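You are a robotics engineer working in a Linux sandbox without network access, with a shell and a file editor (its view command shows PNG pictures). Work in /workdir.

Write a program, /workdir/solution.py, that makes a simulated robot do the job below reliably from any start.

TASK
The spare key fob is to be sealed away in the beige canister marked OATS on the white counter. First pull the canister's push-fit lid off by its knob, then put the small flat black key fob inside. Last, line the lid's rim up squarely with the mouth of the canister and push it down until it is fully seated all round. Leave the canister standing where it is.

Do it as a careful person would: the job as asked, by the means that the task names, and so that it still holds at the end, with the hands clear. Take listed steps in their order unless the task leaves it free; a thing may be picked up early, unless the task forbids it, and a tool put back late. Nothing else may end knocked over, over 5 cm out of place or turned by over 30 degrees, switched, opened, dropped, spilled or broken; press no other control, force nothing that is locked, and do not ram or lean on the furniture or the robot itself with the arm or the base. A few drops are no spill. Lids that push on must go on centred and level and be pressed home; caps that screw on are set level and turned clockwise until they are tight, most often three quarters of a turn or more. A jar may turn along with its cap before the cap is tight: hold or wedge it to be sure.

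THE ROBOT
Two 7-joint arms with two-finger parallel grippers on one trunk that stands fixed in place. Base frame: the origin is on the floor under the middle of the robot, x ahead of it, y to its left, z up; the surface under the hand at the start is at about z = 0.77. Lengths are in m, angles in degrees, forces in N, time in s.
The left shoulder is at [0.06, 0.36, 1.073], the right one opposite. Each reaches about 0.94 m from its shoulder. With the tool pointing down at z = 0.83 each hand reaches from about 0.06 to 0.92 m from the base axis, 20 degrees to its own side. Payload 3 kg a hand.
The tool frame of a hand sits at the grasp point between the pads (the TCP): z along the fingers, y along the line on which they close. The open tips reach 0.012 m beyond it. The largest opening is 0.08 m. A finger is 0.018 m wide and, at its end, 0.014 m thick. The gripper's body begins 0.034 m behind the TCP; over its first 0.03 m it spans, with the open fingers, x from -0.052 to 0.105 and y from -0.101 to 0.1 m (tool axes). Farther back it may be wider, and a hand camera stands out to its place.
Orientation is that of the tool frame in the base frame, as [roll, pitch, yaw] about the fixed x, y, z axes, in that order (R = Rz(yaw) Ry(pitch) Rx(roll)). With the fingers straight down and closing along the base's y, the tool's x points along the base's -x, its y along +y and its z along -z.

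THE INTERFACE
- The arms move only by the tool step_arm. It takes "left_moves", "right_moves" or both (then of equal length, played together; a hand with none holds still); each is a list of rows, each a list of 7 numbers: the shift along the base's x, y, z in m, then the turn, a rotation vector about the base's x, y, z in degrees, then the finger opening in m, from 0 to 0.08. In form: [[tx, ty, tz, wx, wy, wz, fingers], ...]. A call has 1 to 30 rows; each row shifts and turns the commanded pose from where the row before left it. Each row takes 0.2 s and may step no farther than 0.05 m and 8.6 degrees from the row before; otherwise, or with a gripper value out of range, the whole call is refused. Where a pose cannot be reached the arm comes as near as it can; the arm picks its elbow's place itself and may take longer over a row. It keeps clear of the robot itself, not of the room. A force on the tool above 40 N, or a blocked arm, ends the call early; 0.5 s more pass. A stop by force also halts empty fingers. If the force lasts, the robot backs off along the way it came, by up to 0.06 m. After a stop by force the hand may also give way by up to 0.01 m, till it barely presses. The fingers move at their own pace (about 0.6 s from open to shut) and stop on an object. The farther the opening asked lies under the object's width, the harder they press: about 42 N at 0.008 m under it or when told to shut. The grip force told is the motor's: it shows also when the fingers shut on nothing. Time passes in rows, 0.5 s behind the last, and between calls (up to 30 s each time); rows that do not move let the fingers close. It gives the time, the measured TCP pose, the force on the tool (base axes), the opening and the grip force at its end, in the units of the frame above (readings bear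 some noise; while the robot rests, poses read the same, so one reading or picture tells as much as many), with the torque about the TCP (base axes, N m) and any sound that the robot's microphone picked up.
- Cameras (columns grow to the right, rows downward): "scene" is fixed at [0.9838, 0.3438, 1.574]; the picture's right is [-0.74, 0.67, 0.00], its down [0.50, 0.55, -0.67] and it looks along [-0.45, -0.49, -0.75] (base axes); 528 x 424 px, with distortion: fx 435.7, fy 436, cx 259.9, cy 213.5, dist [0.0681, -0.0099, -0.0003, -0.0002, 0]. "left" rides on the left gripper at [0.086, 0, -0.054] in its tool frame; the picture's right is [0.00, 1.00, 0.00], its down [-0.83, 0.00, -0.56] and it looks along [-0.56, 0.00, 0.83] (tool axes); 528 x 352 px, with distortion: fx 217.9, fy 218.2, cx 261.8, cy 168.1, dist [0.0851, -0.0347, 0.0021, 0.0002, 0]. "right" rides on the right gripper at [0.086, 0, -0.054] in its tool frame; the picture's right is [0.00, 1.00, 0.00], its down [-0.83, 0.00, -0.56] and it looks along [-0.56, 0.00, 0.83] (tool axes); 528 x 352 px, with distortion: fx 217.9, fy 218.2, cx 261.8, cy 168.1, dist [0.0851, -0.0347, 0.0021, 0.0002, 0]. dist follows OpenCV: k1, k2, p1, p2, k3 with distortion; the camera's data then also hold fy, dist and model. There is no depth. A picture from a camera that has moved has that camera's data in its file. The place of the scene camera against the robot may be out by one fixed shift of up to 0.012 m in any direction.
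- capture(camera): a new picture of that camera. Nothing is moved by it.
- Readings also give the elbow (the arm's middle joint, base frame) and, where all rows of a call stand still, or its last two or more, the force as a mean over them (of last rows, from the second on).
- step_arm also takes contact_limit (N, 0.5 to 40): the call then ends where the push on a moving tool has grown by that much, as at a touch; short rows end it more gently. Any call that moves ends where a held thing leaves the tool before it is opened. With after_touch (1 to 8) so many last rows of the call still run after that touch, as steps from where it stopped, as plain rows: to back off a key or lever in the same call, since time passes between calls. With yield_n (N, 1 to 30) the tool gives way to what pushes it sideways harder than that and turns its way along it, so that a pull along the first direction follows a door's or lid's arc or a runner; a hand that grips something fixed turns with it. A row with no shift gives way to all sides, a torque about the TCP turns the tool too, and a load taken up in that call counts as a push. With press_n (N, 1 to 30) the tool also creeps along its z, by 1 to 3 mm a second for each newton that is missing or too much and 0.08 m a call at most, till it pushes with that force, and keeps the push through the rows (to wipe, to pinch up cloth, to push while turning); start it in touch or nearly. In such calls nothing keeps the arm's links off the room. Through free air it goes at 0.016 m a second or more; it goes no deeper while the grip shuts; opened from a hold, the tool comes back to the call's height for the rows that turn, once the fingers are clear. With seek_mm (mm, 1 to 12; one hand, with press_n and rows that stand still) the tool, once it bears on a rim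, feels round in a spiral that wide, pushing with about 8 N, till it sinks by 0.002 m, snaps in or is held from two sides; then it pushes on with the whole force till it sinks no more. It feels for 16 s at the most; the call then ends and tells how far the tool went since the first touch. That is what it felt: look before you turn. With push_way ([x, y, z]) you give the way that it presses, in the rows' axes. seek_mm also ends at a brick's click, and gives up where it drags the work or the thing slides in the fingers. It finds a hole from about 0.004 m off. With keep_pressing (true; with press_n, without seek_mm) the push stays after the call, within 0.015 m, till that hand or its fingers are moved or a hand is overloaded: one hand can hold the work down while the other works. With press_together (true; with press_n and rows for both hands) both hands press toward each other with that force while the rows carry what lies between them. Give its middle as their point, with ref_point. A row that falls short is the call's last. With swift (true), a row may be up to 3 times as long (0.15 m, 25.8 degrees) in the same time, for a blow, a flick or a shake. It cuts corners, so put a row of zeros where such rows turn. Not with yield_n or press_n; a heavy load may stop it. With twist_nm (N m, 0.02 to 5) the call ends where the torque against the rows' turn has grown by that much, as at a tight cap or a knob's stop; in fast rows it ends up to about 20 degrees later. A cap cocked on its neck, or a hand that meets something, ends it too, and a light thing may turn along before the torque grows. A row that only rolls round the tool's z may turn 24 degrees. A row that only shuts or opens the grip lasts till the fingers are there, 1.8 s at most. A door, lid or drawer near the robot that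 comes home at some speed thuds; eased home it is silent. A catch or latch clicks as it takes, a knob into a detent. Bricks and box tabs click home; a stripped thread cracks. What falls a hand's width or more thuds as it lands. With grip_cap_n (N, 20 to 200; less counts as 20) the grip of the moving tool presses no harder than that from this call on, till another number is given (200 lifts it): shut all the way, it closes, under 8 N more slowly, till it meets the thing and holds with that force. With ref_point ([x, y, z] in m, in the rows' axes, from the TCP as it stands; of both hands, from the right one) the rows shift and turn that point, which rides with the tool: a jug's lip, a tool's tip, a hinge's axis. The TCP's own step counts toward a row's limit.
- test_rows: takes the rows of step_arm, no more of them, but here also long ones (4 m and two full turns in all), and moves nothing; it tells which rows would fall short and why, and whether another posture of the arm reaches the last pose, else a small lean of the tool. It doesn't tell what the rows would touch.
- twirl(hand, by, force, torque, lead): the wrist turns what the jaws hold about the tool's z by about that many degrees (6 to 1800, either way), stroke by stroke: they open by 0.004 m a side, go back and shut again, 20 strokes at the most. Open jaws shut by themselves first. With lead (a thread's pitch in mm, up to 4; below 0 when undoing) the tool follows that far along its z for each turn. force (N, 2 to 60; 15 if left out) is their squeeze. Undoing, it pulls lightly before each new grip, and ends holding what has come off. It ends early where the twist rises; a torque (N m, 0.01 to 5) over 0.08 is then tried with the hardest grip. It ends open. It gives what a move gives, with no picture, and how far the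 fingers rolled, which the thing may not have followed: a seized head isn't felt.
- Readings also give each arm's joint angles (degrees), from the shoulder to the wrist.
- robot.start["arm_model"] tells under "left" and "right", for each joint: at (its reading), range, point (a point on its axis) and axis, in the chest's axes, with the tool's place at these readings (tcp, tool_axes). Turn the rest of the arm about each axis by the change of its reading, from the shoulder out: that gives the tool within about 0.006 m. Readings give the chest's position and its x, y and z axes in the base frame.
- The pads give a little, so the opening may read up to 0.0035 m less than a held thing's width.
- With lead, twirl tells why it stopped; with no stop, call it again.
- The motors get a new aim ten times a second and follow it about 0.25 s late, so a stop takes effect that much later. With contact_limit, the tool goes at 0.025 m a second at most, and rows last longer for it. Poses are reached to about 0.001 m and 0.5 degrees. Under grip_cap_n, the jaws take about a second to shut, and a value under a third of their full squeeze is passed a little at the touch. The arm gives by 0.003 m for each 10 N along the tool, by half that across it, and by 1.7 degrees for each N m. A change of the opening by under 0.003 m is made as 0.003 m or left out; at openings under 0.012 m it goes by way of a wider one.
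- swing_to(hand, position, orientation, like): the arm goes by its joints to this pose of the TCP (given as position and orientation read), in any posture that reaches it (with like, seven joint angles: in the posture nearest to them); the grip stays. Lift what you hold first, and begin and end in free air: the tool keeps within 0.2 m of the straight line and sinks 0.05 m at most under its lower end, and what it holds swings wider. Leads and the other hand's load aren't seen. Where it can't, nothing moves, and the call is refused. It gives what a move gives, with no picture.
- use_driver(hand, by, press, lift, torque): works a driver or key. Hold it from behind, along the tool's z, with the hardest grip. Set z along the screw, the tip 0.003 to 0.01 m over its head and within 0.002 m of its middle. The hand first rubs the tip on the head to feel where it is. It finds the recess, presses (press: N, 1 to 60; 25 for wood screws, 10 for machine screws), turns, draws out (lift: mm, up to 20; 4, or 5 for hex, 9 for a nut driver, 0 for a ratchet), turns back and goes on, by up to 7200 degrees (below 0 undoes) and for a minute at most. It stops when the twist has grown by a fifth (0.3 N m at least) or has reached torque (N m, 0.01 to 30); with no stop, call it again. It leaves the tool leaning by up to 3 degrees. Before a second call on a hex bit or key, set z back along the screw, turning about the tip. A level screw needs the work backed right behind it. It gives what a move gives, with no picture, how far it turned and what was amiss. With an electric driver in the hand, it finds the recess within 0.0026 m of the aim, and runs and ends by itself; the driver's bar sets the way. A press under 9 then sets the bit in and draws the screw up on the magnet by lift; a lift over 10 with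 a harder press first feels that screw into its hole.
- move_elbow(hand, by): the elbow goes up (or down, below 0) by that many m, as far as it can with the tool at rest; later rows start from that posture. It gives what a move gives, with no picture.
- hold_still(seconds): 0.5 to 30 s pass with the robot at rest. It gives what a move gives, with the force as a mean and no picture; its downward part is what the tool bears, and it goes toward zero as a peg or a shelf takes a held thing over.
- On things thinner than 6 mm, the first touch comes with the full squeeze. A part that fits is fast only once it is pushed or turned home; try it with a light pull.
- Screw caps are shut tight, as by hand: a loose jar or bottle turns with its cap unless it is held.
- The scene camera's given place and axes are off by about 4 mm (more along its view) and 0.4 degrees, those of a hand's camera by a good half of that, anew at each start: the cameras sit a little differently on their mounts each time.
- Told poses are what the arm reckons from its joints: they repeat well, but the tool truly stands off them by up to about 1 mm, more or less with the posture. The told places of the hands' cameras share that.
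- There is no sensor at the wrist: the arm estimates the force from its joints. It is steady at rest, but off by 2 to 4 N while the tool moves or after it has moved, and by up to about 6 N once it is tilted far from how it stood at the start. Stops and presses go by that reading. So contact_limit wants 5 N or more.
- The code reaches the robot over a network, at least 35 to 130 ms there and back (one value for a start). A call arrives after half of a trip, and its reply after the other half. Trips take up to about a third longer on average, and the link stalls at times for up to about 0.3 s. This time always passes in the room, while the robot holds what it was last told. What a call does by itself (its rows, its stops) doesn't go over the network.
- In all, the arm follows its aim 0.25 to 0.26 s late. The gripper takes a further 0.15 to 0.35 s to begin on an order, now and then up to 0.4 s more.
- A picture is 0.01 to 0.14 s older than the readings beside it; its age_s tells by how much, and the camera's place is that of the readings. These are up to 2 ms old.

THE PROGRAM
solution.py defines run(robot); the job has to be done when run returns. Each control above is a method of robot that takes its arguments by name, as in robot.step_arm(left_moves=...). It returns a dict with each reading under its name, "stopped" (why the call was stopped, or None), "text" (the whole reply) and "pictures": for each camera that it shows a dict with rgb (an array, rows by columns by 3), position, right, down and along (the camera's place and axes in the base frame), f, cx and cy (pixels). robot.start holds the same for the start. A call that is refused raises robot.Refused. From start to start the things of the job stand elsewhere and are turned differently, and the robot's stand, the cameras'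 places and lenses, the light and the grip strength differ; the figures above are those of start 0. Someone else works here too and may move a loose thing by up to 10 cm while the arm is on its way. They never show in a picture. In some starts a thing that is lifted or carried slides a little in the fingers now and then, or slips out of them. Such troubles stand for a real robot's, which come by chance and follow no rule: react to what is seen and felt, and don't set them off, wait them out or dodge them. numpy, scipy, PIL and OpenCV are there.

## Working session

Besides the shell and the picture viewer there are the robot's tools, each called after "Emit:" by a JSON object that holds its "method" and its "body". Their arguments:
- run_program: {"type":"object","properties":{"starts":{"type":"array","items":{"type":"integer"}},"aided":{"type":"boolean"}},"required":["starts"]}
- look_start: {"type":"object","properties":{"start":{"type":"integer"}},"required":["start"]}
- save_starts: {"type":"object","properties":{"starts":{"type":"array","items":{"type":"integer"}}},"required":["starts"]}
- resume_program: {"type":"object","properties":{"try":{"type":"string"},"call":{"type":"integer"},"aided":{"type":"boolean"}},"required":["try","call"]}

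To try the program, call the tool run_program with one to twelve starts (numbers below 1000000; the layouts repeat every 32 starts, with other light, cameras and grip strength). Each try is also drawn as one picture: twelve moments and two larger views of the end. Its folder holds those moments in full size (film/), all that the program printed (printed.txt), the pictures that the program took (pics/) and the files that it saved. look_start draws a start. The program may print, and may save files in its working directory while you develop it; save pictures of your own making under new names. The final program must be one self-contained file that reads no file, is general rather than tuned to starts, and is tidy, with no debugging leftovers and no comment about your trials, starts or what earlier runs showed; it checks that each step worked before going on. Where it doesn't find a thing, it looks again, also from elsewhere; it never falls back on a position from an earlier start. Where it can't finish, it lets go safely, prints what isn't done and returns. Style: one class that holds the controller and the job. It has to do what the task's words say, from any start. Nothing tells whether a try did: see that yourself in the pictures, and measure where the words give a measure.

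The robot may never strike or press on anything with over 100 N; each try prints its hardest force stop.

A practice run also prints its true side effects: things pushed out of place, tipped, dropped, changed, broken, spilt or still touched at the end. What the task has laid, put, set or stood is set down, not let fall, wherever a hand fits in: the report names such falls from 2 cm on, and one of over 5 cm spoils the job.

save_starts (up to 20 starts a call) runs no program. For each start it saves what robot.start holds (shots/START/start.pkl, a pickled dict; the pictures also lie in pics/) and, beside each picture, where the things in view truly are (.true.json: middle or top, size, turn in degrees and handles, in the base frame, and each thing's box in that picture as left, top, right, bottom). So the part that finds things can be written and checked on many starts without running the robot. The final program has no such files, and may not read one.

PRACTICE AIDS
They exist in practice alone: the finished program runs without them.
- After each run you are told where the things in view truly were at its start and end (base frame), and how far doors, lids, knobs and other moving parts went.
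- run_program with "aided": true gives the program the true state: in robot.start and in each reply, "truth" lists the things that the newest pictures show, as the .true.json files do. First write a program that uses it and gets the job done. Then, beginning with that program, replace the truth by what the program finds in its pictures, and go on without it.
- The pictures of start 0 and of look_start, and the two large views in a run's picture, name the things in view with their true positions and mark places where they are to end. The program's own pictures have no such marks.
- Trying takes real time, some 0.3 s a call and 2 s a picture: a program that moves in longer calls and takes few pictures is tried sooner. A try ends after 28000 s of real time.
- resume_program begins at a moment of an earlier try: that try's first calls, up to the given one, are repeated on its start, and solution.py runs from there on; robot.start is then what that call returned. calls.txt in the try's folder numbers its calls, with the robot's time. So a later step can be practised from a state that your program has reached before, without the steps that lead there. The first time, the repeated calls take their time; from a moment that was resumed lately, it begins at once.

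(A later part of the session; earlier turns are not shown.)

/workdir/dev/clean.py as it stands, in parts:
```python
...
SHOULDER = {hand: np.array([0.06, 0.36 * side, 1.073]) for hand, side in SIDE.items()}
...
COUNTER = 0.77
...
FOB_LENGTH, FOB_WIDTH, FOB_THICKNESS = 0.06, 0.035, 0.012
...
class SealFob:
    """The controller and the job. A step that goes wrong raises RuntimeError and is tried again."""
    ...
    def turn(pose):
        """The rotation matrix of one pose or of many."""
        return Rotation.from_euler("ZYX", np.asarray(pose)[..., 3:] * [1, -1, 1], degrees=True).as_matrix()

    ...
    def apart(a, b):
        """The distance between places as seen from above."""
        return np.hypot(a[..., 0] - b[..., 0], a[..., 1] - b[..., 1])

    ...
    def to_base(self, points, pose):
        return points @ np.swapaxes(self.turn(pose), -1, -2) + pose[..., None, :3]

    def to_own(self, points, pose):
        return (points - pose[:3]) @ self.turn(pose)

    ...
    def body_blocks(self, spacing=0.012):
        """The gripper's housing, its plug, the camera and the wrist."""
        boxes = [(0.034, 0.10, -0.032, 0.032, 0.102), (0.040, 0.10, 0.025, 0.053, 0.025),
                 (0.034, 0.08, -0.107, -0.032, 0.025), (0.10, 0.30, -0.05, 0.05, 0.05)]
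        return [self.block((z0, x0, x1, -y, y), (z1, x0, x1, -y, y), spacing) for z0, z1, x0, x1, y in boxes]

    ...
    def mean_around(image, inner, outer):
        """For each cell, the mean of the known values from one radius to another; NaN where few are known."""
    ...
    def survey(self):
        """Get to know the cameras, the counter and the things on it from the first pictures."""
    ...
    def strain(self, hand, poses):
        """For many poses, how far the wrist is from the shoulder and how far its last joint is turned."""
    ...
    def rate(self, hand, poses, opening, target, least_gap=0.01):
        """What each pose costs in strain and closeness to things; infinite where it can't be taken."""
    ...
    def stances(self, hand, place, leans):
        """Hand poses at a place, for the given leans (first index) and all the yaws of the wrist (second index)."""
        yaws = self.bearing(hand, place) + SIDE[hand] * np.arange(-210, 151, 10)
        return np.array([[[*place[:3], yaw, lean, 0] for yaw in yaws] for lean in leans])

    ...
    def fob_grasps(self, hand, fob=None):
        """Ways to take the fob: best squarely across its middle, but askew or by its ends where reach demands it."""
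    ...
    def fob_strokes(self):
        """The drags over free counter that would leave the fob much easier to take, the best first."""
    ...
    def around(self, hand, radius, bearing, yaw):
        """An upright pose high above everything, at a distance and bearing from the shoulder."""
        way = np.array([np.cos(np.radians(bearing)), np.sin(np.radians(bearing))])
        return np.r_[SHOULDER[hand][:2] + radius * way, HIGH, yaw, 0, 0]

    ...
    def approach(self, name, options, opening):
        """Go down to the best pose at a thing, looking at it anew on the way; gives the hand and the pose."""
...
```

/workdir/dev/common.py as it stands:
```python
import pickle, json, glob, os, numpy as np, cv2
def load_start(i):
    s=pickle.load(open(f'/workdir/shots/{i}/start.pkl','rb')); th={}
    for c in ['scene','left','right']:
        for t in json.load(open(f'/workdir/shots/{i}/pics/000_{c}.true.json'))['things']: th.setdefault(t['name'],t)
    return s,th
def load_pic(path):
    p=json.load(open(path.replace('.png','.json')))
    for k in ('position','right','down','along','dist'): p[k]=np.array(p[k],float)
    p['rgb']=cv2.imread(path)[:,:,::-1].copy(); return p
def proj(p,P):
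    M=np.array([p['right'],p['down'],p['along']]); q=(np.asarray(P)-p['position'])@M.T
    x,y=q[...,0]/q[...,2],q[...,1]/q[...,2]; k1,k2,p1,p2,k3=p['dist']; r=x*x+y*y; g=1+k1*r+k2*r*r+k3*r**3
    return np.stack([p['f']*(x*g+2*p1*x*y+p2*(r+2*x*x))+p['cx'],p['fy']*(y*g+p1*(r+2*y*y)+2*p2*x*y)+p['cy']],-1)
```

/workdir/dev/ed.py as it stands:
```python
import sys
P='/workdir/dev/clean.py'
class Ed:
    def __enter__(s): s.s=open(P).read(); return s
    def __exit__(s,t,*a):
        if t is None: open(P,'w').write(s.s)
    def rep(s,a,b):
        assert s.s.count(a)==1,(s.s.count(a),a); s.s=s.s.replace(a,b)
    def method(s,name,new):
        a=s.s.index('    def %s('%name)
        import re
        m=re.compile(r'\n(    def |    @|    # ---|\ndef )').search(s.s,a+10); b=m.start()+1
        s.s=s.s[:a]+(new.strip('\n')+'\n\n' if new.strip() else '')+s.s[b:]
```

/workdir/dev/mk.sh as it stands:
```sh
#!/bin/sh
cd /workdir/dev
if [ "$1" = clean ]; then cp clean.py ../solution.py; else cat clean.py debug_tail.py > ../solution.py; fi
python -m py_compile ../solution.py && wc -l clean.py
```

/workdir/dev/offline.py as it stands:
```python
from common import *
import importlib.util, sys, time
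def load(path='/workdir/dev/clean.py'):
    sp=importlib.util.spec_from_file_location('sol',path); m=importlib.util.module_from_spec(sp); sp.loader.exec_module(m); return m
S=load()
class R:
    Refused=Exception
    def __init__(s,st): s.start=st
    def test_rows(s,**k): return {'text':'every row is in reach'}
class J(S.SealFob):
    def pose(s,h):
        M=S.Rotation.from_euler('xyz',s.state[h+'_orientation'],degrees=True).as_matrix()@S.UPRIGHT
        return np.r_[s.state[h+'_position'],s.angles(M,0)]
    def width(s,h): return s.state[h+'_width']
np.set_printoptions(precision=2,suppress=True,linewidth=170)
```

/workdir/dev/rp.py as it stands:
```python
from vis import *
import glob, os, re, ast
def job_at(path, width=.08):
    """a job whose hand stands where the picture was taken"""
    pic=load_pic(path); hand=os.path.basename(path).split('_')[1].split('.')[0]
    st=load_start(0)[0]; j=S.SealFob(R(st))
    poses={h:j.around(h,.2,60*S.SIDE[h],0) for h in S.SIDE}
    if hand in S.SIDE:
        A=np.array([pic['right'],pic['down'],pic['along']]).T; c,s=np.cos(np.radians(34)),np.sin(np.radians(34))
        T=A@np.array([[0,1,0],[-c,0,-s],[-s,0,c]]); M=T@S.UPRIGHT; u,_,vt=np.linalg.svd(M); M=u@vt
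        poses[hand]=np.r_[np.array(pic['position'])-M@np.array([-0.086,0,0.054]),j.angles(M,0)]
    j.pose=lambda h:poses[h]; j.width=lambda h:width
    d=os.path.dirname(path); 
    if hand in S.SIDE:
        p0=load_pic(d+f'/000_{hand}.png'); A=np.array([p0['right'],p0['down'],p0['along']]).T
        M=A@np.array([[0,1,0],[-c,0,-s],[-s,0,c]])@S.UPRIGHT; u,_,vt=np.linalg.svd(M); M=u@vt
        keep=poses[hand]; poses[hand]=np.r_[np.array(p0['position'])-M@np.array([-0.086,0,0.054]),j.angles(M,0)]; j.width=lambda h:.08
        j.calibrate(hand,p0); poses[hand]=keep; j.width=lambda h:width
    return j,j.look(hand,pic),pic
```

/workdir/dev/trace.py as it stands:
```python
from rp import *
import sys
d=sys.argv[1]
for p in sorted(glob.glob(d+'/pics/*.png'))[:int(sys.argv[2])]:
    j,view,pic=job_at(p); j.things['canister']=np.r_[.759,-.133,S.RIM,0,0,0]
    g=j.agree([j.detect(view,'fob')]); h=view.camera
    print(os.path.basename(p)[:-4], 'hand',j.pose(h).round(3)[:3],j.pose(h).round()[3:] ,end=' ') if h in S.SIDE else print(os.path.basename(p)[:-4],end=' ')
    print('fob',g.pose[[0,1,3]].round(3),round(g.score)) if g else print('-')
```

View /workdir/t.png

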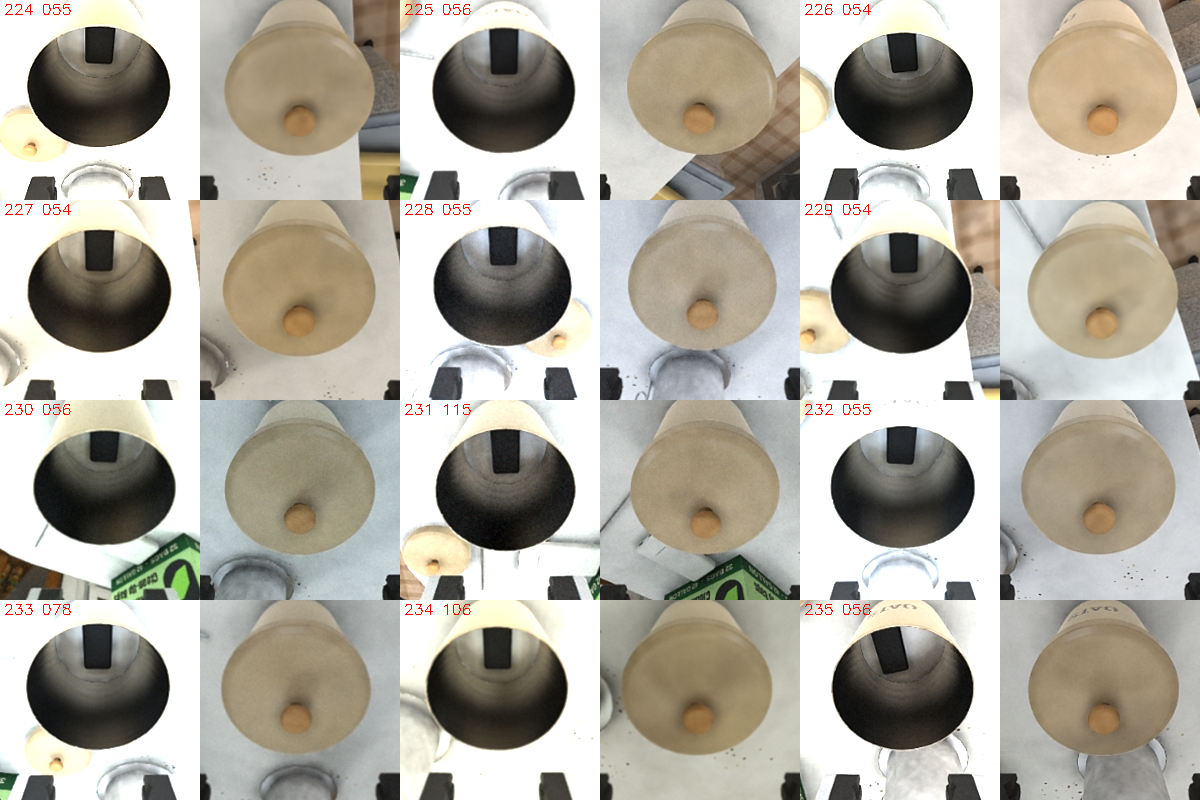

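Emit:
{"method": "run_program", "body": {"starts": [236,237,238,239,240,241,242,243,244,245]}}

```text
start 236: the program ran to its end; ended at 144 s after 91 calls; force stops 0; side effects: none; picture: runs/030_start236/film.png
truly, at the start (base frame, m): canister middle [0.726, -0.165, 0.837], turned 11.0 degrees; key fob middle [0.791, -0.006, 0.776], turned 45.0 degrees; plant stake middle [0.509, -0.325, 0.772], turned -132.0 degrees; lid middle [0.726, -0.165, 0.913], turned 11.0 degrees; power bank middle [0.608, -0.417, 0.778], turned -133.0 degrees
truly, at the end (base frame, m): canister middle [0.727, -0.166, 0.837], turned 11.0 degrees; key fob middle [0.725, -0.163, 0.78], turned -27.0 degrees; lid middle [0.727, -0.166, 0.912], turned -78.0 degrees; plant stake middle [0.509, -0.325, 0.772], turned -132.0 degrees; power bank middle [0.608, -0.417, 0.778], turned -133.0 degrees
truly, parts that move: litter bin lid turns from 0 (shut) to 80 (open) degrees: -0 at the start, -0 to -0 on the way, -0 at the end
Done: the fob is in the canister and the lid is pressed home.

start 237: the program ran to its end; ended at 128 s after 87 calls; force stops 0; side effects: none; picture: runs/030_start237/film.png
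truly, at the start (base frame, m): canister middle [0.67, -0.157, 0.837], turned 59.0 degrees; key fob middle [0.785, -0.017, 0.776], turned 158.0 degrees; lid middle [0.67, -0.157, 0.913], turned 59.0 degrees; plant stake middle [0.509, -0.325, 0.772], turned -132.0 degrees; power bank middle [0.608, -0.417, 0.778], turned -133.0 degrees; trash bag box middle [0.739, -0.597, 0.842], turned -139.0 degrees
truly, at the end (base frame, m): canister middle [0.67, -0.157, 0.837], turned 59.0 degrees; key fob middle [0.666, -0.156, 0.78], turned 161.0 degrees; lid middle [0.67, -0.157, 0.912], turned 59.0 degrees; plant stake middle [0.509, -0.325, 0.772], turned -132.0 degrees; power bank middle [0.608, -0.417, 0.778], turned -133.0 degrees
truly, parts that move: litter bin lid turns from 0 (shut) to 80 (open) degrees: -0 at the start, -0 to -0 on the way, -0 at the end
Done: the fob is in the canister and the lid is pressed home.

start 238: the program ran to its end; ended at 302 s after 184 calls; force stops 0; side effects: none; picture: runs/030_start238/film.png
truly, at the start (base frame, m): canister middle [0.795, -0.107, 0.837], turned -178.0 degrees; key fob middle [0.875, 0.124, 0.776], turned 135.0 degrees; lid middle [0.795, -0.107, 0.913], turned -178.0 degrees
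truly, at the end (base frame, m): canister middle [0.795, -0.107, 0.837], turned -178.0 degrees; key fob middle [0.807, -0.111, 0.78], turned -180.0 degrees; plant stake middle [0.58, -0.325, 0.772], turned -132.0 degrees
truly, parts that move: litter bin lid turns from 0 (shut) to 80 (open) degrees: -0 at the start, -0 to -0 on the way, -0 at the end; litter bin clasp turns from 0 (shut) to 80 (open) degrees: -0 at the start, -0 to -0 on the way, -0 at the end
Trouble: the fob slipped from the fingers.
Trouble: the lid slipped from the fingers.
Done: the fob is in the canister and the lid is pressed home.

start 239: the program ran to its end; ended at 153 s after 104 calls; force stops 0; side effects: none; picture: runs/030_start239/film.png
truly, at the start (base frame, m): canister middle [0.645, -0.158, 0.837], turned 153.0 degrees; key fob middle [0.8, 0.039, 0.776], turned 120.0 degrees; lid middle [0.645, -0.158, 0.913], turned 153.0 degrees; plant stake middle [0.544, -0.361, 0.772], turned -132.0 degrees; power bank middle [0.643, -0.453, 0.778], turned -133.0 degrees
truly, at the end (base frame, m): canister middle [0.645, -0.158, 0.837], turned 154.0 degrees; key fob middle [0.645, -0.157, 0.78], turned 89.0 degrees; lid middle [0.645, -0.158, 0.912], turned 170.0 degrees; plant stake middle [0.544, -0.361, 0.772], turned -132.0 degrees
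truly, parts that move: litter bin lid turns from 0 (shut) to 80 (open) degrees: -0 at the start, -0 to -0 on the way, -0 at the end
Trouble: the lid slipped from the fingers.
Done: the fob is in the canister and the lid is pressed home.

start 240: the program ran to its end; ended at 163 s after 100 calls; force stops 0; side effects: none; picture: runs/030_start240/film.png
truly, at the start (base frame, m): canister middle [0.737, -0.127, 0.837], turned 1.0 degrees; key fob middle [0.824, -0.012, 0.776], turned 84.0 degrees; lid middle [0.737, -0.127, 0.913], turned 1.0 degrees; plant stake middle [0.545, -0.361, 0.772], turned -132.0 degrees; power bank middle [0.644, -0.452, 0.778], turned -133.0 degrees
truly, at the end (base frame, m): canister middle [0.736, -0.126, 0.837], turned 1.0 degrees; key fob middle [0.735, -0.124, 0.78], turned 126.0 degrees; plant stake middle [0.545, -0.361, 0.772], turned -132.0 degrees
truly, parts that move: litter bin lid turns from 0 (shut) to 80 (open) degrees: -0 at the start, -0 to -0 on the way, -0 at the end
Done: the fob is in the canister and the lid is pressed home.

start 241: the program ran to its end; ended at 223 s after 137 calls; force stops 0; side effects: none; picture: runs/030_start241/film.png
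truly, at the start (base frame, m): canister middle [0.63, -0.053, 0.837], turned -116.0 degrees; key fob middle [0.795, 0.17, 0.776], turned 36.0 degrees; lid middle [0.63, -0.053, 0.913], turned -116.0 degrees; paper towel roll middle [0.863, -0.24, 0.918], turned -135.0 degrees; paper towel stand middle [0.863, -0.24, 0.95], turned -95.0 degrees; power bank middle [0.573, -0.382, 0.778], turned -133.0 degrees; plant stake middle [0.474, -0.29, 0.772], turned -132.0 degrees
truly, at the end (base frame, m): canister middle [0.633, -0.054, 0.837], turned -116.0 degrees; key fob middle [0.631, -0.056, 0.78], turned 42.0 degrees; power bank middle [0.573, -0.382, 0.778], turned -133.0 degrees; plant stake middle [0.474, -0.29, 0.772], turned -132.0 degrees; lid middle [0.633, -0.054, 0.912], turned -101.0 degrees
truly, parts that move: litter bin lid turns from 0 (shut) to 80 (open) degrees: -0 at the start, -0 to -0 on the way, -0 at the end; litter bin clasp turns from 0 (shut) to 80 (open) degrees: -0 at the start, -0 to -0 on the way, -0 at the end
Trouble: the fob slipped from the fingers.
Trouble: the fob slipped from the fingers.
Done: the fob is in the canister and the lid is pressed home.

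start 242: the program ran to its end; ended at 212 s after 128 calls; force stops 0; side effects: none; picture: runs/030_start242/film.png
truly, at the start (base frame, m): canister middle [0.703, -0.083, 0.837], turned 169.0 degrees; key fob middle [0.899, 0.22, 0.776], turned 57.0 degrees; lid middle [0.703, -0.083, 0.913], turned 169.0 degrees; plant stake middle [0.545, -0.29, 0.772], turned -132.0 degrees; power bank middle [0.644, -0.382, 0.778], turned -133.0 degrees; paper towel roll middle [0.933, -0.24, 0.918], turned -135.0 degrees
truly, at the end (base frame, m): canister middle [0.704, -0.083, 0.837], turned 169.0 degrees; key fob middle [0.695, -0.087, 0.78], turned -148.0 degrees; plant stake middle [0.545, -0.29, 0.772], turned -132.0 degrees
truly, parts that move: litter bin lid turns from 0 (shut) to 80 (open) degrees: -0 at the start, -0 to -0 on the way, -0 at the end; litter bin clasp turns from 0 (shut) to 80 (open) degrees: -0 at the start, -0 to -0 on the way, -0 at the end
Trouble: the fob slipped from the fingers.
Done: the fob is in the canister and the lid is pressed home.

start 243: the program ran to its end; ended at 184 s after 110 calls; force stops 0; side effects: none; picture: runs/030_start243/film.png
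truly, at the start (base frame, m): canister middle [0.791, -0.097, 0.837], turned -8.0 degrees; key fob middle [0.878, 0.048, 0.776], turned -147.0 degrees; lid middle [0.791, -0.097, 0.913], turned -8.0 degrees; plant stake middle [0.544, -0.361, 0.772], turned -132.0 degrees
truly, at the end (base frame, m): canister middle [0.791, -0.097, 0.837], turned -8.0 degrees; key fob middle [0.91, -0.024, 0.776], turned -147.0 degrees; plant stake middle [0.544, -0.361, 0.772], turned -132.0 degrees
truly, parts that move: litter bin lid turns from 0 (shut) to 80 (open) degrees: -0 at the start, -0 to -0 on the way, -0 at the end
Trouble: there is no clear way to reach the fob.
Trouble: there is no clear way to reach the fob.
Trouble: there is no clear way to reach the fob.
Trouble: there is no clear way to reach the fob.
Trouble: there is no clear way to reach the fob.
Trouble: there is no clear way to reach the fob.
Trouble: there is no clear way to reach the fob.
Trouble: there is no clear way to reach the fob.
Trouble: there is no clear way to reach the fob.
Trouble: there is no clear way to reach the fob.
Trouble: there is no clear way to reach the fob.
Trouble: there is no clear way to reach the fob.
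Not done: the fob is not in the canister; the lid is not pressed home.

start 244: the program ran to its end; ended at 215 s after 109 calls; force stops 0; side effects: none; picture: runs/030_start244/film.png
truly, at the start (base frame, m): canister middle [0.781, -0.105, 0.837], turned -143.0 degrees; key fob middle [0.875, 0.079, 0.776], turned -100.0 degrees; lid middle [0.781, -0.105, 0.913], turned -143.0 degrees; paper towel roll middle [0.933, -0.24, 0.918], turned -135.0 degrees; power bank middle [0.644, -0.382, 0.778], turned -133.0 degrees; plant stake middle [0.545, -0.29, 0.772], turned -132.0 degrees; paper towel stand middle [0.933, -0.24, 0.95], turned -95.0 degrees; trash bag box middle [0.774, -0.562, 0.842], turned -139.0 degrees; pack of folded trash bags middle [0.774, -0.562, 0.828], turned -139.0 degrees
truly, at the end (base frame, m): canister middle [0.781, -0.105, 0.837], turned -143.0 degrees; key fob middle [0.924, 0.018, 0.776], turned -101.0 degrees; plant stake middle [0.545, -0.29, 0.772], turned -132.0 degrees
truly, parts that move: litter bin lid turns from 0 (shut) to 80 (open) degrees: -0 at the start, -0 to -0 on the way, -0 at the end
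Trouble: there is no clear way to reach the fob.
Trouble: there is no clear way to reach the fob.
Trouble: there is no clear way to reach the fob.
Trouble: there is no clear way to reach the fob.
Trouble: there is no clear way to reach the fob.
Trouble: there is no clear way to reach the fob.
Trouble: there is no clear way to reach the fob.
Trouble: there is no clear way to reach the fob.
Trouble: there is no clear way to reach the fob.
Trouble: there is no clear way to reach the fob.
Trouble: there is no clear way to reach the fob.
Trouble: there is no clear way to reach the fob.
Not done: the fob is not in the canister; the lid is not pressed home.

start 245: the program ran to its end; ended at 288 s after 155 calls; force stops 0; side effects: none; picture: runs/030_start245/film.png
truly, at the start (base frame, m): canister middle [0.769, -0.068, 0.837], turned -146.0 degrees; key fob middle [0.901, 0.123, 0.776], turned -161.0 degrees; lid middle [0.769, -0.068, 0.913], turned -146.0 degrees; plant stake middle [0.58, -0.254, 0.772], turned -132.0 degrees; power bank middle [0.679, -0.346, 0.778], turned -133.0 degrees
truly, at the end (base frame, m): canister middle [0.769, -0.068, 0.837], turned -146.0 degrees; key fob middle [0.766, -0.067, 0.78], turned 151.0 degrees
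truly, parts that move: litter bin lid turns from 0 (shut) to 80 (open) degrees: -0 at the start, -0 to -0 on the way, -0 at the end
Trouble: the fob slipped from the fingers.
Trouble: the fob slipped from the fingers.
Done: the fob is in the canister and the lid is pressed home.
```

Emit:
{"method": "run_program", "body": {"starts": [246,247,248,249,250,251,252,253,254,255]}}

```text
start 246: the program ran to its end; ended at 150 s after 96 calls; force stops 0; side effects: none; picture: runs/031_start246/film.png
truly, at the start (base frame, m): canister middle [0.679, -0.121, 0.837], turned -139.0 degrees; key fob middle [0.749, -0.018, 0.776], turned -144.0 degrees; lid middle [0.679, -0.121, 0.913], turned -139.0 degrees; plant stake middle [0.509, -0.325, 0.772], turned -132.0 degrees; power bank middle [0.608, -0.417, 0.778], turned -133.0 degrees; paper towel roll middle [0.898, -0.276, 0.918], turned -135.0 degrees
truly, at the end (base frame, m): canister middle [0.677, -0.121, 0.837], turned -139.0 degrees; lid middle [0.677, -0.121, 0.912], turned 161.0 degrees; plant stake middle [0.509, -0.325, 0.772], turned -132.0 degrees; power bank middle [0.608, -0.417, 0.778], turned -133.0 degrees
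truly, parts that move: litter bin lid turns from 0 (shut) to 80 (open) degrees: -0 at the start, -0 to -0 on the way, -0 at the end
Done: the fob is in the canister and the lid is pressed home.

start 247: the program ran to its end; ended at 136 s after 93 calls; force stops 0; side effects: none; picture: runs/031_start247/film.png
truly, at the start (base frame, m): canister middle [0.792, -0.089, 0.837], turned -21.0 degrees; key fob middle [0.771, 0.083, 0.776], turned -114.0 degrees; lid middle [0.792, -0.089, 0.913], turned -21.0 degrees; plant stake middle [0.58, -0.254, 0.772], turned -132.0 degrees; power bank middle [0.679, -0.346, 0.778], turned -133.0 degrees
truly, at the end (base frame, m): canister middle [0.793, -0.089, 0.837], turned -21.0 degrees; key fob middle [0.795, -0.09, 0.78], turned -28.0 degrees
truly, parts that move: litter bin lid turns from 0 (shut) to 80 (open) degrees: -0 at the start, -0 to -0 on the way, -0 at the end
Done: the fob is in the canister and the lid is pressed home.

start 248: the program ran to its end; ended at 181 s after 104 calls; force stops 0; side effects: none; picture: runs/031_start248/film.png
truly, at the start (base frame, m): canister middle [0.753, -0.169, 0.837], turned -47.0 degrees; key fob middle [0.845, 0.012, 0.776], turned 45.0 degrees; power bank middle [0.608, -0.417, 0.778], turned -133.0 degrees; plant stake middle [0.509, -0.325, 0.772], turned -132.0 degrees; lid middle [0.753, -0.169, 0.913], turned -47.0 degrees; trash bag box middle [0.739, -0.597, 0.842], turned -139.0 degrees; pack of folded trash bags middle [0.739, -0.597, 0.828], turned -139.0 degrees
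truly, at the end (base frame, m): canister middle [0.754, -0.168, 0.837], turned -48.0 degrees; key fob middle [0.755, -0.168, 0.78], turned -25.0 degrees; plant stake middle [0.509, -0.325, 0.772], turned -132.0 degrees; lid middle [0.754, -0.168, 0.912], turned -62.0 degrees; power bank middle [0.608, -0.417, 0.778], turned -133.0 degrees
truly, parts that move: litter bin lid turns from 0 (shut) to 80 (open) degrees: -0 at the start, -0 to -0 on the way, -0 at the end
Done: the fob is in the canister and the lid is pressed home.

start 249: the program ran to its end; ended at 311 s after 187 calls; force stops 0; side effects: none; picture: runs/031_start249/film.png
truly, at the start (base frame, m): canister middle [0.699, -0.024, 0.837], turned -123.0 degrees; key fob middle [0.82, 0.185, 0.776], turned -75.0 degrees; lid middle [0.699, -0.024, 0.913], turned -123.0 degrees; plant stake middle [0.509, -0.254, 0.772], turned -132.0 degrees; power bank middle [0.608, -0.346, 0.778], turned -133.0 degrees
truly, at the end (base frame, m): canister middle [0.699, -0.023, 0.837], turned -122.0 degrees; key fob middle [0.698, -0.023, 0.78], turned -61.0 degrees; power bank middle [0.608, -0.346, 0.778], turned -133.0 degrees; plant stake middle [0.509, -0.254, 0.772], turned -132.0 degrees
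truly, parts that move: litter bin lid turns from 0 (shut) to 80 (open) degrees: -0 at the start, -0 to -0 on the way, -0 at the end; litter bin clasp turns from 0 (shut) to 80 (open) degrees: -0 at the start, -0 to -0 on the way, -0 at the end
Trouble: the fob slipped from the fingers.
Trouble: the fob slipped from the fingers.
Trouble: the fob slipped from the fingers.
Done: the fob is in the canister and the lid is pressed home.

start 250: the program ran to its end; ended at 129 s after 94 calls; force stops 0; side effects: none; picture: runs/031_start250/film.png
truly, at the start (base frame, m): canister middle [0.82, -0.003, 0.837], turned -32.0 degrees; key fob middle [0.762, 0.108, 0.776], turned -16.0 degrees; plant stake middle [0.545, -0.219, 0.772], turned -132.0 degrees; power bank middle [0.644, -0.311, 0.778], turned -133.0 degrees; lid middle [0.82, -0.003, 0.913], turned -32.0 degrees; paper towel roll middle [0.933, -0.17, 0.918], turned -135.0 degrees
truly, at the end (base frame, m): canister middle [0.82, -0.004, 0.837], turned -32.0 degrees
truly, parts that move: litter bin lid turns from 0 (shut) to 80 (open) degrees: -0 at the start, -0 to -0 on the way, -0 at the end
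Done: the fob is in the canister and the lid is pressed home.

start 251: the program ran to its end; ended at 179 s after 105 calls; force stops 0; side effects: none; picture: runs/031_start251/film.png
truly, at the start (base frame, m): canister middle [0.759, -0.133, 0.837], turned -130.0 degrees; key fob middle [0.905, 0.134, 0.776], turned 28.0 degrees; lid middle [0.759, -0.133, 0.913], turned -130.0 degrees; power bank middle [0.643, -0.382, 0.778], turned -133.0 degrees; plant stake middle [0.544, -0.29, 0.772], turned -132.0 degrees
truly, at the end (base frame, m): canister middle [0.76, -0.132, 0.837], turned -130.0 degrees; key fob middle [0.756, -0.127, 0.78], turned -52.0 degrees; plant stake middle [0.544, -0.29, 0.772], turned -132.0 degrees
truly, parts that move: litter bin lid turns from 0 (shut) to 80 (open) degrees: -0 at the start, -0 to -0 on the way, -0 at the end
Done: the fob is in the canister and the lid is pressed home.

start 252: the program ran to its end; ended at 134 s after 88 calls; force stops 0; side effects: none; picture: runs/031_start252/film.png
truly, at the start (base frame, m): canister middle [0.61, -0.084, 0.837], turned -144.0 degrees; key fob middle [0.798, 0.179, 0.776], turned 165.0 degrees; lid middle [0.61, -0.084, 0.913], turned -144.0 degrees; plant stake middle [0.509, -0.255, 0.772], turned -132.0 degrees; power bank middle [0.608, -0.346, 0.778], turned -133.0 degrees; paper towel roll middle [0.898, -0.205, 0.918], turned -135.0 degrees
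truly, at the end (base frame, m): canister middle [0.61, -0.083, 0.837], turned -144.0 degrees; key fob middle [0.61, -0.083, 0.78], turned 161.0 degrees; lid middle [0.61, -0.083, 0.913], turned 156.0 degrees; power bank middle [0.608, -0.346, 0.778], turned -133.0 degrees; plant stake middle [0.509, -0.255, 0.772], turned -132.0 degrees
truly, parts that move: litter bin lid turns from 0 (shut) to 80 (open) degrees: -0 at the start, -0 to -0 on the way, -0 at the end
Done: the fob is in the canister and the lid is pressed home.

start 253: the program ran to its end; ended at 143 s after 94 calls; force stops 0; side effects: none; picture: runs/031_start253/film.png
truly, at the start (base frame, m): canister middle [0.689, -0.011, 0.837], turned -2.0 degrees; key fob middle [0.776, 0.165, 0.776], turned 160.0 degrees; lid middle [0.689, -0.011, 0.913], turned -2.0 degrees; plant stake middle [0.509, -0.255, 0.772], turned -132.0 degrees; paper towel roll middle [0.898, -0.205, 0.918], turned -135.0 degrees; power bank middle [0.608, -0.346, 0.778], turned -133.0 degrees; paper towel stand middle [0.898, -0.205, 0.95], turned -95.0 degrees
truly, at the end (base frame, m): canister middle [0.69, -0.011, 0.837], turned -2.0 degrees; key fob middle [0.688, -0.007, 0.78], turned 129.0 degrees; power bank middle [0.608, -0.346, 0.778], turned -133.0 degrees; plant stake middle [0.509, -0.255, 0.772], turned -132.0 degrees
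truly, parts that move: litter bin lid turns from 0 (shut) to 80 (open) degrees: -0 at the start, -0 to -0 on the way, -0 at the end; litter bin clasp turns from 0 (shut) to 80 (open) degrees: -0 at the start, -0 to -0 on the way, -0 at the end
Done: the fob is in the canister and the lid is pressed home.

start 254: the program ran to its end; ended at 207 s after 127 calls; force stops 0; side effects: none; picture: runs/031_start254/film.png
truly, at the start (base frame, m): canister middle [0.675, -0.178, 0.837], turned 32.0 degrees; key fob middle [0.829, 0.13, 0.776], turned 168.0 degrees; lid middle [0.675, -0.178, 0.913], turned 32.0 degrees; plant stake middle [0.545, -0.29, 0.772], turned -132.0 degrees; power bank middle [0.644, -0.382, 0.778], turned -133.0 degrees
truly, at the end (base frame, m): canister middle [0.674, -0.178, 0.837], turned 33.0 degrees; key fob middle [0.68, -0.182, 0.78], turned -92.0 degrees; lid middle [0.674, -0.178, 0.912], turned 18.0 degrees; plant stake middle [0.545, -0.29, 0.772], turned -132.0 degrees
truly, parts that move: litter bin lid turns from 0 (shut) to 80 (open) degrees: -0 at the start, -0 to -0 on the way, -0 at the end; litter bin clasp turns from 0 (shut) to 80 (open) degrees: -0 at the start, -0 to -0 on the way, -0 at the end
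Trouble: the lid slipped from the fingers.
Trouble: the fob slipped from the fingers.
Done: the fob is in the canister and the lid is pressed home.

start 255: the program ran to its end; ended at 150 s after 108 calls; force stops 0; side effects: none; picture: runs/031_start255/film.png
truly, at the start (base frame, m): canister middle [0.646, -0.214, 0.837], turned -28.0 degrees; key fob middle [0.676, -0.004, 0.776], turned -77.0 degrees; lid middle [0.646, -0.214, 0.913], turned -28.0 degrees; plant stake middle [0.509, -0.325, 0.772], turned -132.0 degrees; power bank middle [0.608, -0.417, 0.778], turned -133.0 degrees; paper towel roll middle [0.898, -0.276, 0.918], turned -135.0 degrees
truly, at the end (base frame, m): canister middle [0.647, -0.214, 0.837], turned -28.0 degrees; lid middle [0.647, -0.214, 0.912], turned -76.0 degrees; plant stake middle [0.509, -0.325, 0.772], turned -132.0 degrees; power bank middle [0.608, -0.417, 0.778], turned -133.0 degrees
truly, parts that move: litter bin lid turns from 0 (shut) to 80 (open) degrees: -0 at the start, -0 to -0 on the way, -0 at the end
Trouble: the lid slipped from the fingers.
Done: the fob is in the canister and the lid is pressed home.
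```

```bash
cd /workdir/dev; for n in 243 244; do echo == $n; python trace.py /workdir/runs/030_start$n 16 | tail -11; sed -n 22,34p ../runs/030_start$n/calls.txt | tr '\n' ';'; echo; done
```

```text
== 243
009_right hand [ 0.79 -0.1   0.93] [-0.  4. -0.] -
014_right hand [ 0.79 -0.1   0.99] [-0.  4. -0.] -
027_right hand [ 0.63 -0.19  0.99] [15.  5. -0.] fob [ 0.88  0.05 35.65] 36
033_left hand [0.87 0.05 0.99] [-62.  20.  20.] fob [ 0.88  0.05 32.69] 215
037_left hand [0.87 0.04 0.81] [-62.  20.  20.] -
038_right hand [ 0.48 -0.36  1.2 ] [25.  0.  0.] -
039_scene fob [ 0.91 -0.04 33.29] 71
043_right hand [ 0.48 -0.36  1.2 ] [25.  0.  0.] -
044_right hand [ 0.48 -0.36  1.2 ] [25.  0.  0.] -
045_left hand [0.48 0.36 1.2 ] [-25.   0.  -0.] fob [ 0.91 -0.03 35.06] 51
046_right hand [ 0.48 -0.36  1.2 ] [25.  0.  0.] -
22 35.5 s capture;23 45.7 s step_arm;24 45.8 s test_rows;25 50.7 s step_arm;26 50.8 s capture;27 58.3 s step_arm;28 60.1 s step_arm;29 60.2 s capture;30 60.4 s capture;31 60.6 s capture;32 62.8 s hold_still;33 66.9 s step_arm;34 67.0 s capture;
== 244
009_right hand [ 0.78 -0.11  0.94] [-30.   0.   0.] fob [ 0.88  0.08 79.3 ] 224
014_right hand [ 0.78 -0.11  0.99] [-30.  -0.   0.] fob [ 0.88  0.08 79.56] 183
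026_right hand [ 0.6  -0.14  0.99] [15.  1. -0.] -
031_left hand [0.88 0.08 0.99] [-79.  20.  20.] fob [ 0.88  0.08 80.17] 147
035_left hand [0.88 0.08 0.81] [-79.  20.  20.] -
036_right hand [ 0.48 -0.36  1.2 ] [25.  0.  0.] -
037_scene fob [ 0.92  0.02 79.12] 121
041_right hand [ 0.48 -0.36  1.2 ] [25.  0.  0.] -
042_right hand [ 0.48 -0.36  1.2 ] [25.  0.  0.] -
043_left hand [0.48 0.36 1.2 ] [-25.   0.  -0.] -
044_right hand [ 0.48 -0.36  1.2 ] [25.  0.  0.] -
22 47.6 s step_arm;23 47.8 s test_rows;24 52.1 s step_arm;25 52.3 s capture;26 59.9 s step_arm;27 62.0 s step_arm;28 62.1 s capture;29 62.4 s capture;30 62.6 s capture;31 64.8 s hold_still;32 69.6 s step_arm;33 69.7 s capture;34 70.1 s capture;
```

```bash
cd /workdir/dev; cat > t_reach.py <<'EOF'
from offline import *
import itertools
s,th=load_start(0); j=S.SealFob(R(s))
print(s['arm_model']['left'] if len(str(s['arm_model']['left']))<2500 else str(s['arm_model']['left'])[:2500])
hand='left'; body=np.concatenate(j.body_blocks(.02))
for opening in (0,.08):
  A=np.array([[0,0,0,y,l,r] for y in range(-250,170,5) for l in range(-70,71,4) for r in range(-70,71,4)],float)
  T=j.turn(A); res=[]
  for side in (1,-1):
    own=np.array([(x,side*(opening/2+y),-.012) for x in(-.009,.009) for y in (0,.014)]); other=own*[1,-1,1]
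    c=np.einsum('nij,kj->nki',T,own); low=c[np.arange(len(c)),c[...,2].argmin(1)]
    o=np.einsum('nij,kj->nki',T,other)[...,2].min(1)-low[:,2]+.012
    b=np.einsum('nij,kj->nki',T,body[::3])[...,2].min(1)-low[:,2]+.012
    ok=(o>(.004 if opening else .0119))&(b>.008); P=A[ok].copy(); lo=np.full(len(P),.7); hi=np.full(len(P),1.)
    for _ in range(12):
        m=(lo+hi)/2; P[:,:3]=np.c_[.06+m,np.full(len(m),.36),np.full(len(m),.782)]-low[ok]
        sp,tw=j.strain(hand,P); g=sp<.718; lo=np.where(g,m,lo); hi=np.where(g,hi,m)
    lo[(tw<-203)|(tw>113)]=0
    for k in np.argsort(-lo)[:4]: print(opening,side,'reach %.4f'%lo[k],P[k,3:],'twist %.0f other %.3f body %.3f'%(tw[k],o[ok][k],b[ok][k]))
EOF
python t_reach.py
```

```text
{'at': [6.37, 2.15, 3.9, 107.94, -0.14, 69.86, 10.35], 'range': [[-164.0, 164.0], [-99.0, 99.0], [-164.0, 164.0], [6.0, 174.0], [-164.0, 164.0], [-33.0, 179.0], [-209.0, 119.0]], 'point': [[0.06, 0.36, 0.0], [0.06, 0.36, 0.0], [0.0718, 0.3587, 0.3158], [0.1529, 0.344, 0.3127], [0.5356, 0.2745, 0.2583], [0.5356, 0.2745, 0.2583], [0.6223, 0.2587, 0.1514]], 'axis': [[0.0, 0.0, -1.0], [0.111, 0.9938, 0.0], [-0.0373, 0.0042, -0.9993], [0.1783, 0.984, -0.0025], [-0.924, 0.1683, 0.3434], [0.1791, 0.9838, -0.0002], [-0.0008, 0.0004, 1.0]], 'slides': [False, False, False, False, False, False, False], 'tcp': [0.6224, 0.2587, 0.0514], 'tool_axes': [[-1.0, -0.0006, -0.0008], [-0.0006, 1.0, -0.0004], [0.0008, -0.0004, -1.0]]}
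0 1 reach 0.9052 [-175.  -50.   -2.] twist -153 other 0.012 body 0.012
0 1 reach 0.9052 [-180.  -50.   -2.] twist -174 other 0.012 body 0.012
0 1 reach 0.9050 [-170.  -50.   -2.] twist -137 other 0.012 body 0.012
0 1 reach 0.9049 [-165.  -50.   -2.] twist -125 other 0.012 body 0.012
0 -1 reach 0.9052 [-180.  -50.    2.] twist -186 other 0.012 body 0.012
0 -1 reach 0.9049 [165. -54.   6.] twist 109 other 0.013 body 0.008
0 -1 reach 0.9049 [-175.  -50.    6.] twist -184 other 0.013 body 0.013
0 -1 reach 0.9046 [-170.  -50.   10.] twist -182 other 0.014 body 0.014
0.08 1 reach 0.9243 [-165.  -58.  -18.] twist -96 other 0.027 body 0.008
0.08 1 reach 0.9239 [-170.  -58.  -22.] twist -97 other 0.031 body 0.009
0.08 1 reach 0.9238 [-150.  -54.   -6.] twist -98 other 0.018 body 0.010
0.08 1 reach 0.9235 [-155.  -54.   -6.] twist -102 other 0.018 body 0.010
0.08 -1 reach 0.9248 [145. -54.   2.] twist 95 other 0.014 body 0.008
0.08 -1 reach 0.9248 [160. -58.  14.] twist 95 other 0.024 body 0.009
0.08 -1 reach 0.9246 [150. -54.   2.] twist 99 other 0.014 body 0.008
0.08 -1 reach 0.9238 [150. -54.   6.] twist 98 other 0.018 body 0.011
```

```bash
cd /workdir/dev; cat > e33.py <<'EOF'
from ed import Ed
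with Ed() as e:
    e.method('fob_touches','''
    def fob_touches(self, hand, stroke, opening):
        """Ways to set a fingertip on the fob, at its middle or its near end, and to drag it by a stroke."""
        fob = self.things["fob"]
        near_end = np.sign(self.to_own(SHOULDER[hand], fob)) * [0.022, 0.008, 0]
        places = self.to_base(np.outer([0, 0.6, 1], near_end), fob)
        leans = (-58, -54, *range(-50, 21, 10))
        poses = np.concatenate([self.stances(hand, place, leans).reshape(-1, 6) + [0, 0, 0, 0, 0, roll]
                                for place in places for roll in range(-40, 41, 10)])
        poses[:, 2] = COUNTER + FOB_THICKNESS
        corners = np.array([(x, side * (opening / 2 + 0.014), -0.012) for x in (-0.009, 0.009) for side in (-1, 1)])
        heights = self.turn(poses)[:, 2] @ corners.T
        lowest = heights < heights.min(1, keepdims=True) + 0.0005
        tips = lowest @ corners / lowest.sum(1, keepdims=True)
        cost = np.where(abs(tips[:, 1]) < opening / 2, np.inf, 60 * self.apart(poses, fob) + 25 * opening)
        poses[:, :3] -= np.einsum("nij,nj->ni", self.turn(poses), tips)
        for share in (0, 0.5, 1):
            usable = np.isfinite(cost)
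            if usable.any():
                cost[usable] += self.rate(hand, poses[usable] + share * stroke, opening, "fob", 0.006) / 3
        return poses, cost
''')
    e.rep('''            if any(np.isfinite(self.fob_touches(hand, stroke)[1].min()) for hand in SIDE):
                break
''','''            # Shut fingers fit in anywhere, but the outer finger of an open hand reaches farther.
            cost, opening = min((self.fob_touches(hand, stroke, opening)[1].min(), opening)
                                for hand in SIDE for opening in (0, 0.08))
            if np.isfinite(cost):
                break
''')
    e.rep('''        hand, touch = self.approach("fob", lambda: {hand: self.fob_touches(hand, stroke) for hand in SIDE}, 0)
''','''        hand, touch = self.approach(
            "fob", lambda: {hand: self.fob_touches(hand, stroke, opening) for hand in SIDE}, opening)
''')
EOF
python e33.py; awk 'length>120' clean.py
cat > t_far.py <<'EOF'
from offline import *
np.set_printoptions(precision=3)
def plan(j):
    st=j.fob_strokes()
    for k,stroke in enumerate(st[:8]):
        o={(h,op):j.fob_touches(h,stroke,op) for h in S.SIDE for op in (0,.08)}; h=min(o,key=lambda h:o[h][1].min())
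        if np.isfinite(o[h][1].min()):
            p=o[h][0][o[h][1].argmin()]; return '%d %s %s %s cost %.1f n %d span %.4f twist %.0f'%(k,stroke[:2],h,p,o[h][1].min(),np.isfinite(o[h][1]).sum(),j.strain(h[0],p[None])[0][0],j.strain(h[0],p[None])[1][0])
    return 'none (%d strokes)'%len(st)
if __name__=='__main__':
  for lay,lid,fob in ((27,(.603,-.14),(.898,-.021,89)),(19,(.63,-.19),(.91,-.024,33)),(20,(.6,-.14),(.924,.018,79)),(19,(.63,-.19),(.878,.048,33)),(10,(.6,-.2),(.711,.052,-3))):
    s,th=load_start(lay); j=S.SealFob(R(s)); j.survey()
    j.things['lid']=np.r_[lid,S.KNOB_LYING,0,0,0]; j.things['canister']=np.r_[th['canister']['centre'][:2],S.RIM,0,0,0]
    j.pose=lambda h:j.around(h,.42,0,-25*S.SIDE[h])
    for dx in (0,.004,.008):
        j.things['fob']=np.r_[fob[0]+dx,fob[1],S.FOB_LYING,fob[2],0,0]; t=time.time()
        print(lay,dx,plan(j),'%.0fs'%(time.time()-t),flush=True)
EOF
python t_far.py; ./mk.sh
```

```text
27 0 0 [-0.12  0.05] ('left', 0.08) [  0.845  -0.028   0.802 126.192 -54.     10.   ] cost 7.8 n 46 span 0.7106 twist 90 9s
27 0.004 0 [-0.12  0.05] ('left', 0.08) [  0.849  -0.028   0.802 126.294 -54.     10.   ] cost 7.9 n 36 span 0.7132 twist 92 9s
27 0.008 0 [-0.12  0.05] ('left', 0.08) [  0.851  -0.021   0.803 126.827 -50.     10.   ] cost 8.3 n 23 span 0.7135 twist 99 9s
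19 0 none (4 strokes) 7s
19 0.004 none (4 strokes) 6s
19 0.008 none (4 strokes) 7s
20 0 0 [-0.12  0.05] ('left', 0.08) [  0.873   0.018   0.802 129.663 -54.     10.   ] cost 9.6 n 10 span 0.7153 twist 94 8s
20 0.004 0 [-0.12  0.05] ('left', 0.08) [   0.913    0.092    0.802 -180.25   -54.     -10.   ] cost 10.0 n 4 span 0.7172 twist -103 8s
20 0.008 none (12 strokes) 10s
19 0 0 [-0.015  0.037] ('left', 0) [  0.874   0.047   0.8   -61.397  20.     20.   ] cost 3.4 n 79 span 0.7099 twist -32 6s
19 0.004 0 [-0.015  0.037] ('left', 0) [  0.878   0.047   0.8   -61.301  20.     20.   ] cost 3.6 n 60 span 0.7135 twist -32 7s
19 0.008 0 [-0.015  0.037] ('left', 0) [  0.873   0.043   0.8   -71.555  20.     20.   ] cost 4.0 n 58 span 0.7100 twist -49 7s
10 0 0 [0.015 0.037] ('left', 0) [  0.711   0.052   0.794 -45.32    0.      0.   ] cost 0.2 n 1250 span 0.6363 twist -20 15s
10 0.004 0 [0.015 0.037] ('left', 0) [  0.715   0.052   0.794 -45.184   0.      0.   ] cost 0.2 n 1216 span 0.6399 twist -20 15s
10 0.008 0 [0.015 0.037] ('left', 0) [  0.719   0.052   0.794 -45.05    0.      0.   ] cost 0.2 n 1173 span 0.6435 twist -20 16s
1070 clean.py
```

```bash
cd /workdir/dev; cat > t243.py <<'EOF'
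from offline import *
np.set_printoptions(precision=3)
s,th=load_start(19); j=S.SealFob(R(s)); j.survey()
j.things['lid']=np.r_[.63,-.19,S.KNOB_LYING,0,0,0]; j.things['canister']=np.r_[th['canister']['centre'][:2],S.RIM,0,0,0]
j.pose=lambda h:j.around(h,.42,0,-25*S.SIDE[h])
j.things['fob']=np.r_[.91,-.024,S.FOB_LYING,33,0,0]
print([x[:2] for x in j.fob_strokes()])
for h in S.SIDE:
    p,c=j.fob_touches(h,np.zeros(6),.08); print(h,np.isfinite(c).sum())
    for k in np.argsort(c)[:8]:
        if np.isfinite(c[k]): print(p[k],c[k].round(1),np.ravel(j.strain(h,p[k][None])))
for L in (.02,.04,.08,.13):
  for a in np.arange(90,200,22.5):
    st=L*np.array([np.cos(np.radians(a)),np.sin(np.radians(a)),0,0,0,0]); p,c=j.fob_touches('left',st,.08); f=j.things['fob']+st
    print(L,a,'touch %.1f'%c.min(),'grasp %.1f'%min(j.fob_grasps(h,f)[1].min() for h in S.SIDE),'can %.3f sh %.3f'%(j.apart(f,j.things['canister']),j.apart(f,S.SHOULDER['left'])), 'room %.2f'%j.mean_around((j.heights == 0) & ~j.gangway, 0, 0.03).flat[j.apart(S.GRID,f).argmin()])
EOF
python t243.py
```

```text
[array([0.  , 0.13]), array([-0.057,  0.057]), array([-0.031,  0.074]), array([-0.074,  0.031])]
left 0
right 0
0.02 90.0 touch inf grasp inf can 0.151 sh 0.925 room 1.00
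0.02 112.5 touch inf grasp inf can 0.144 sh 0.918 room 1.00
0.02 135.0 touch inf grasp inf can 0.136 sh 0.914 room 1.00
0.02 157.5 touch inf grasp inf can 0.129 sh 0.913 room 1.00
0.02 180.0 touch inf grasp inf can 0.123 sh 0.915 room 0.97
0.04 90.0 touch inf grasp inf can 0.164 sh 0.917 room 1.00
0.04 112.5 touch inf grasp inf can 0.151 sh 0.904 room 1.00
0.04 135.0 touch inf grasp inf can 0.136 sh 0.895 room 1.00
0.04 157.5 touch inf grasp inf can 0.121 sh 0.893 room 1.00
0.04 180.0 touch inf grasp inf can 0.108 sh 0.896 room 1.00
0.08 90.0 touch inf grasp inf can 0.194 sh 0.903 room 1.00
0.08 112.5 touch inf grasp 12.2 can 0.171 sh 0.876 room 1.00
0.08 135.0 touch inf grasp 11.4 can 0.144 sh 0.858 room 1.00
0.08 157.5 touch inf grasp inf can 0.113 sh 0.853 room 1.00
0.08 180.0 touch inf grasp inf can 0.083 sh 0.860 room 1.00
0.13 90.0 touch inf grasp 10.1 can 0.235 sh 0.887 room 1.00
0.13 112.5 touch inf grasp 6.6 can 0.205 sh 0.843 room 0.76
0.13 135.0 touch inf grasp 6.5 can 0.167 sh 0.812 room 0.58
0.13 157.5 touch inf grasp 8.7 can 0.123 sh 0.803 room 0.81
0.13 180.0 touch inf grasp inf can 0.074 sh 0.816 room 0.99
```

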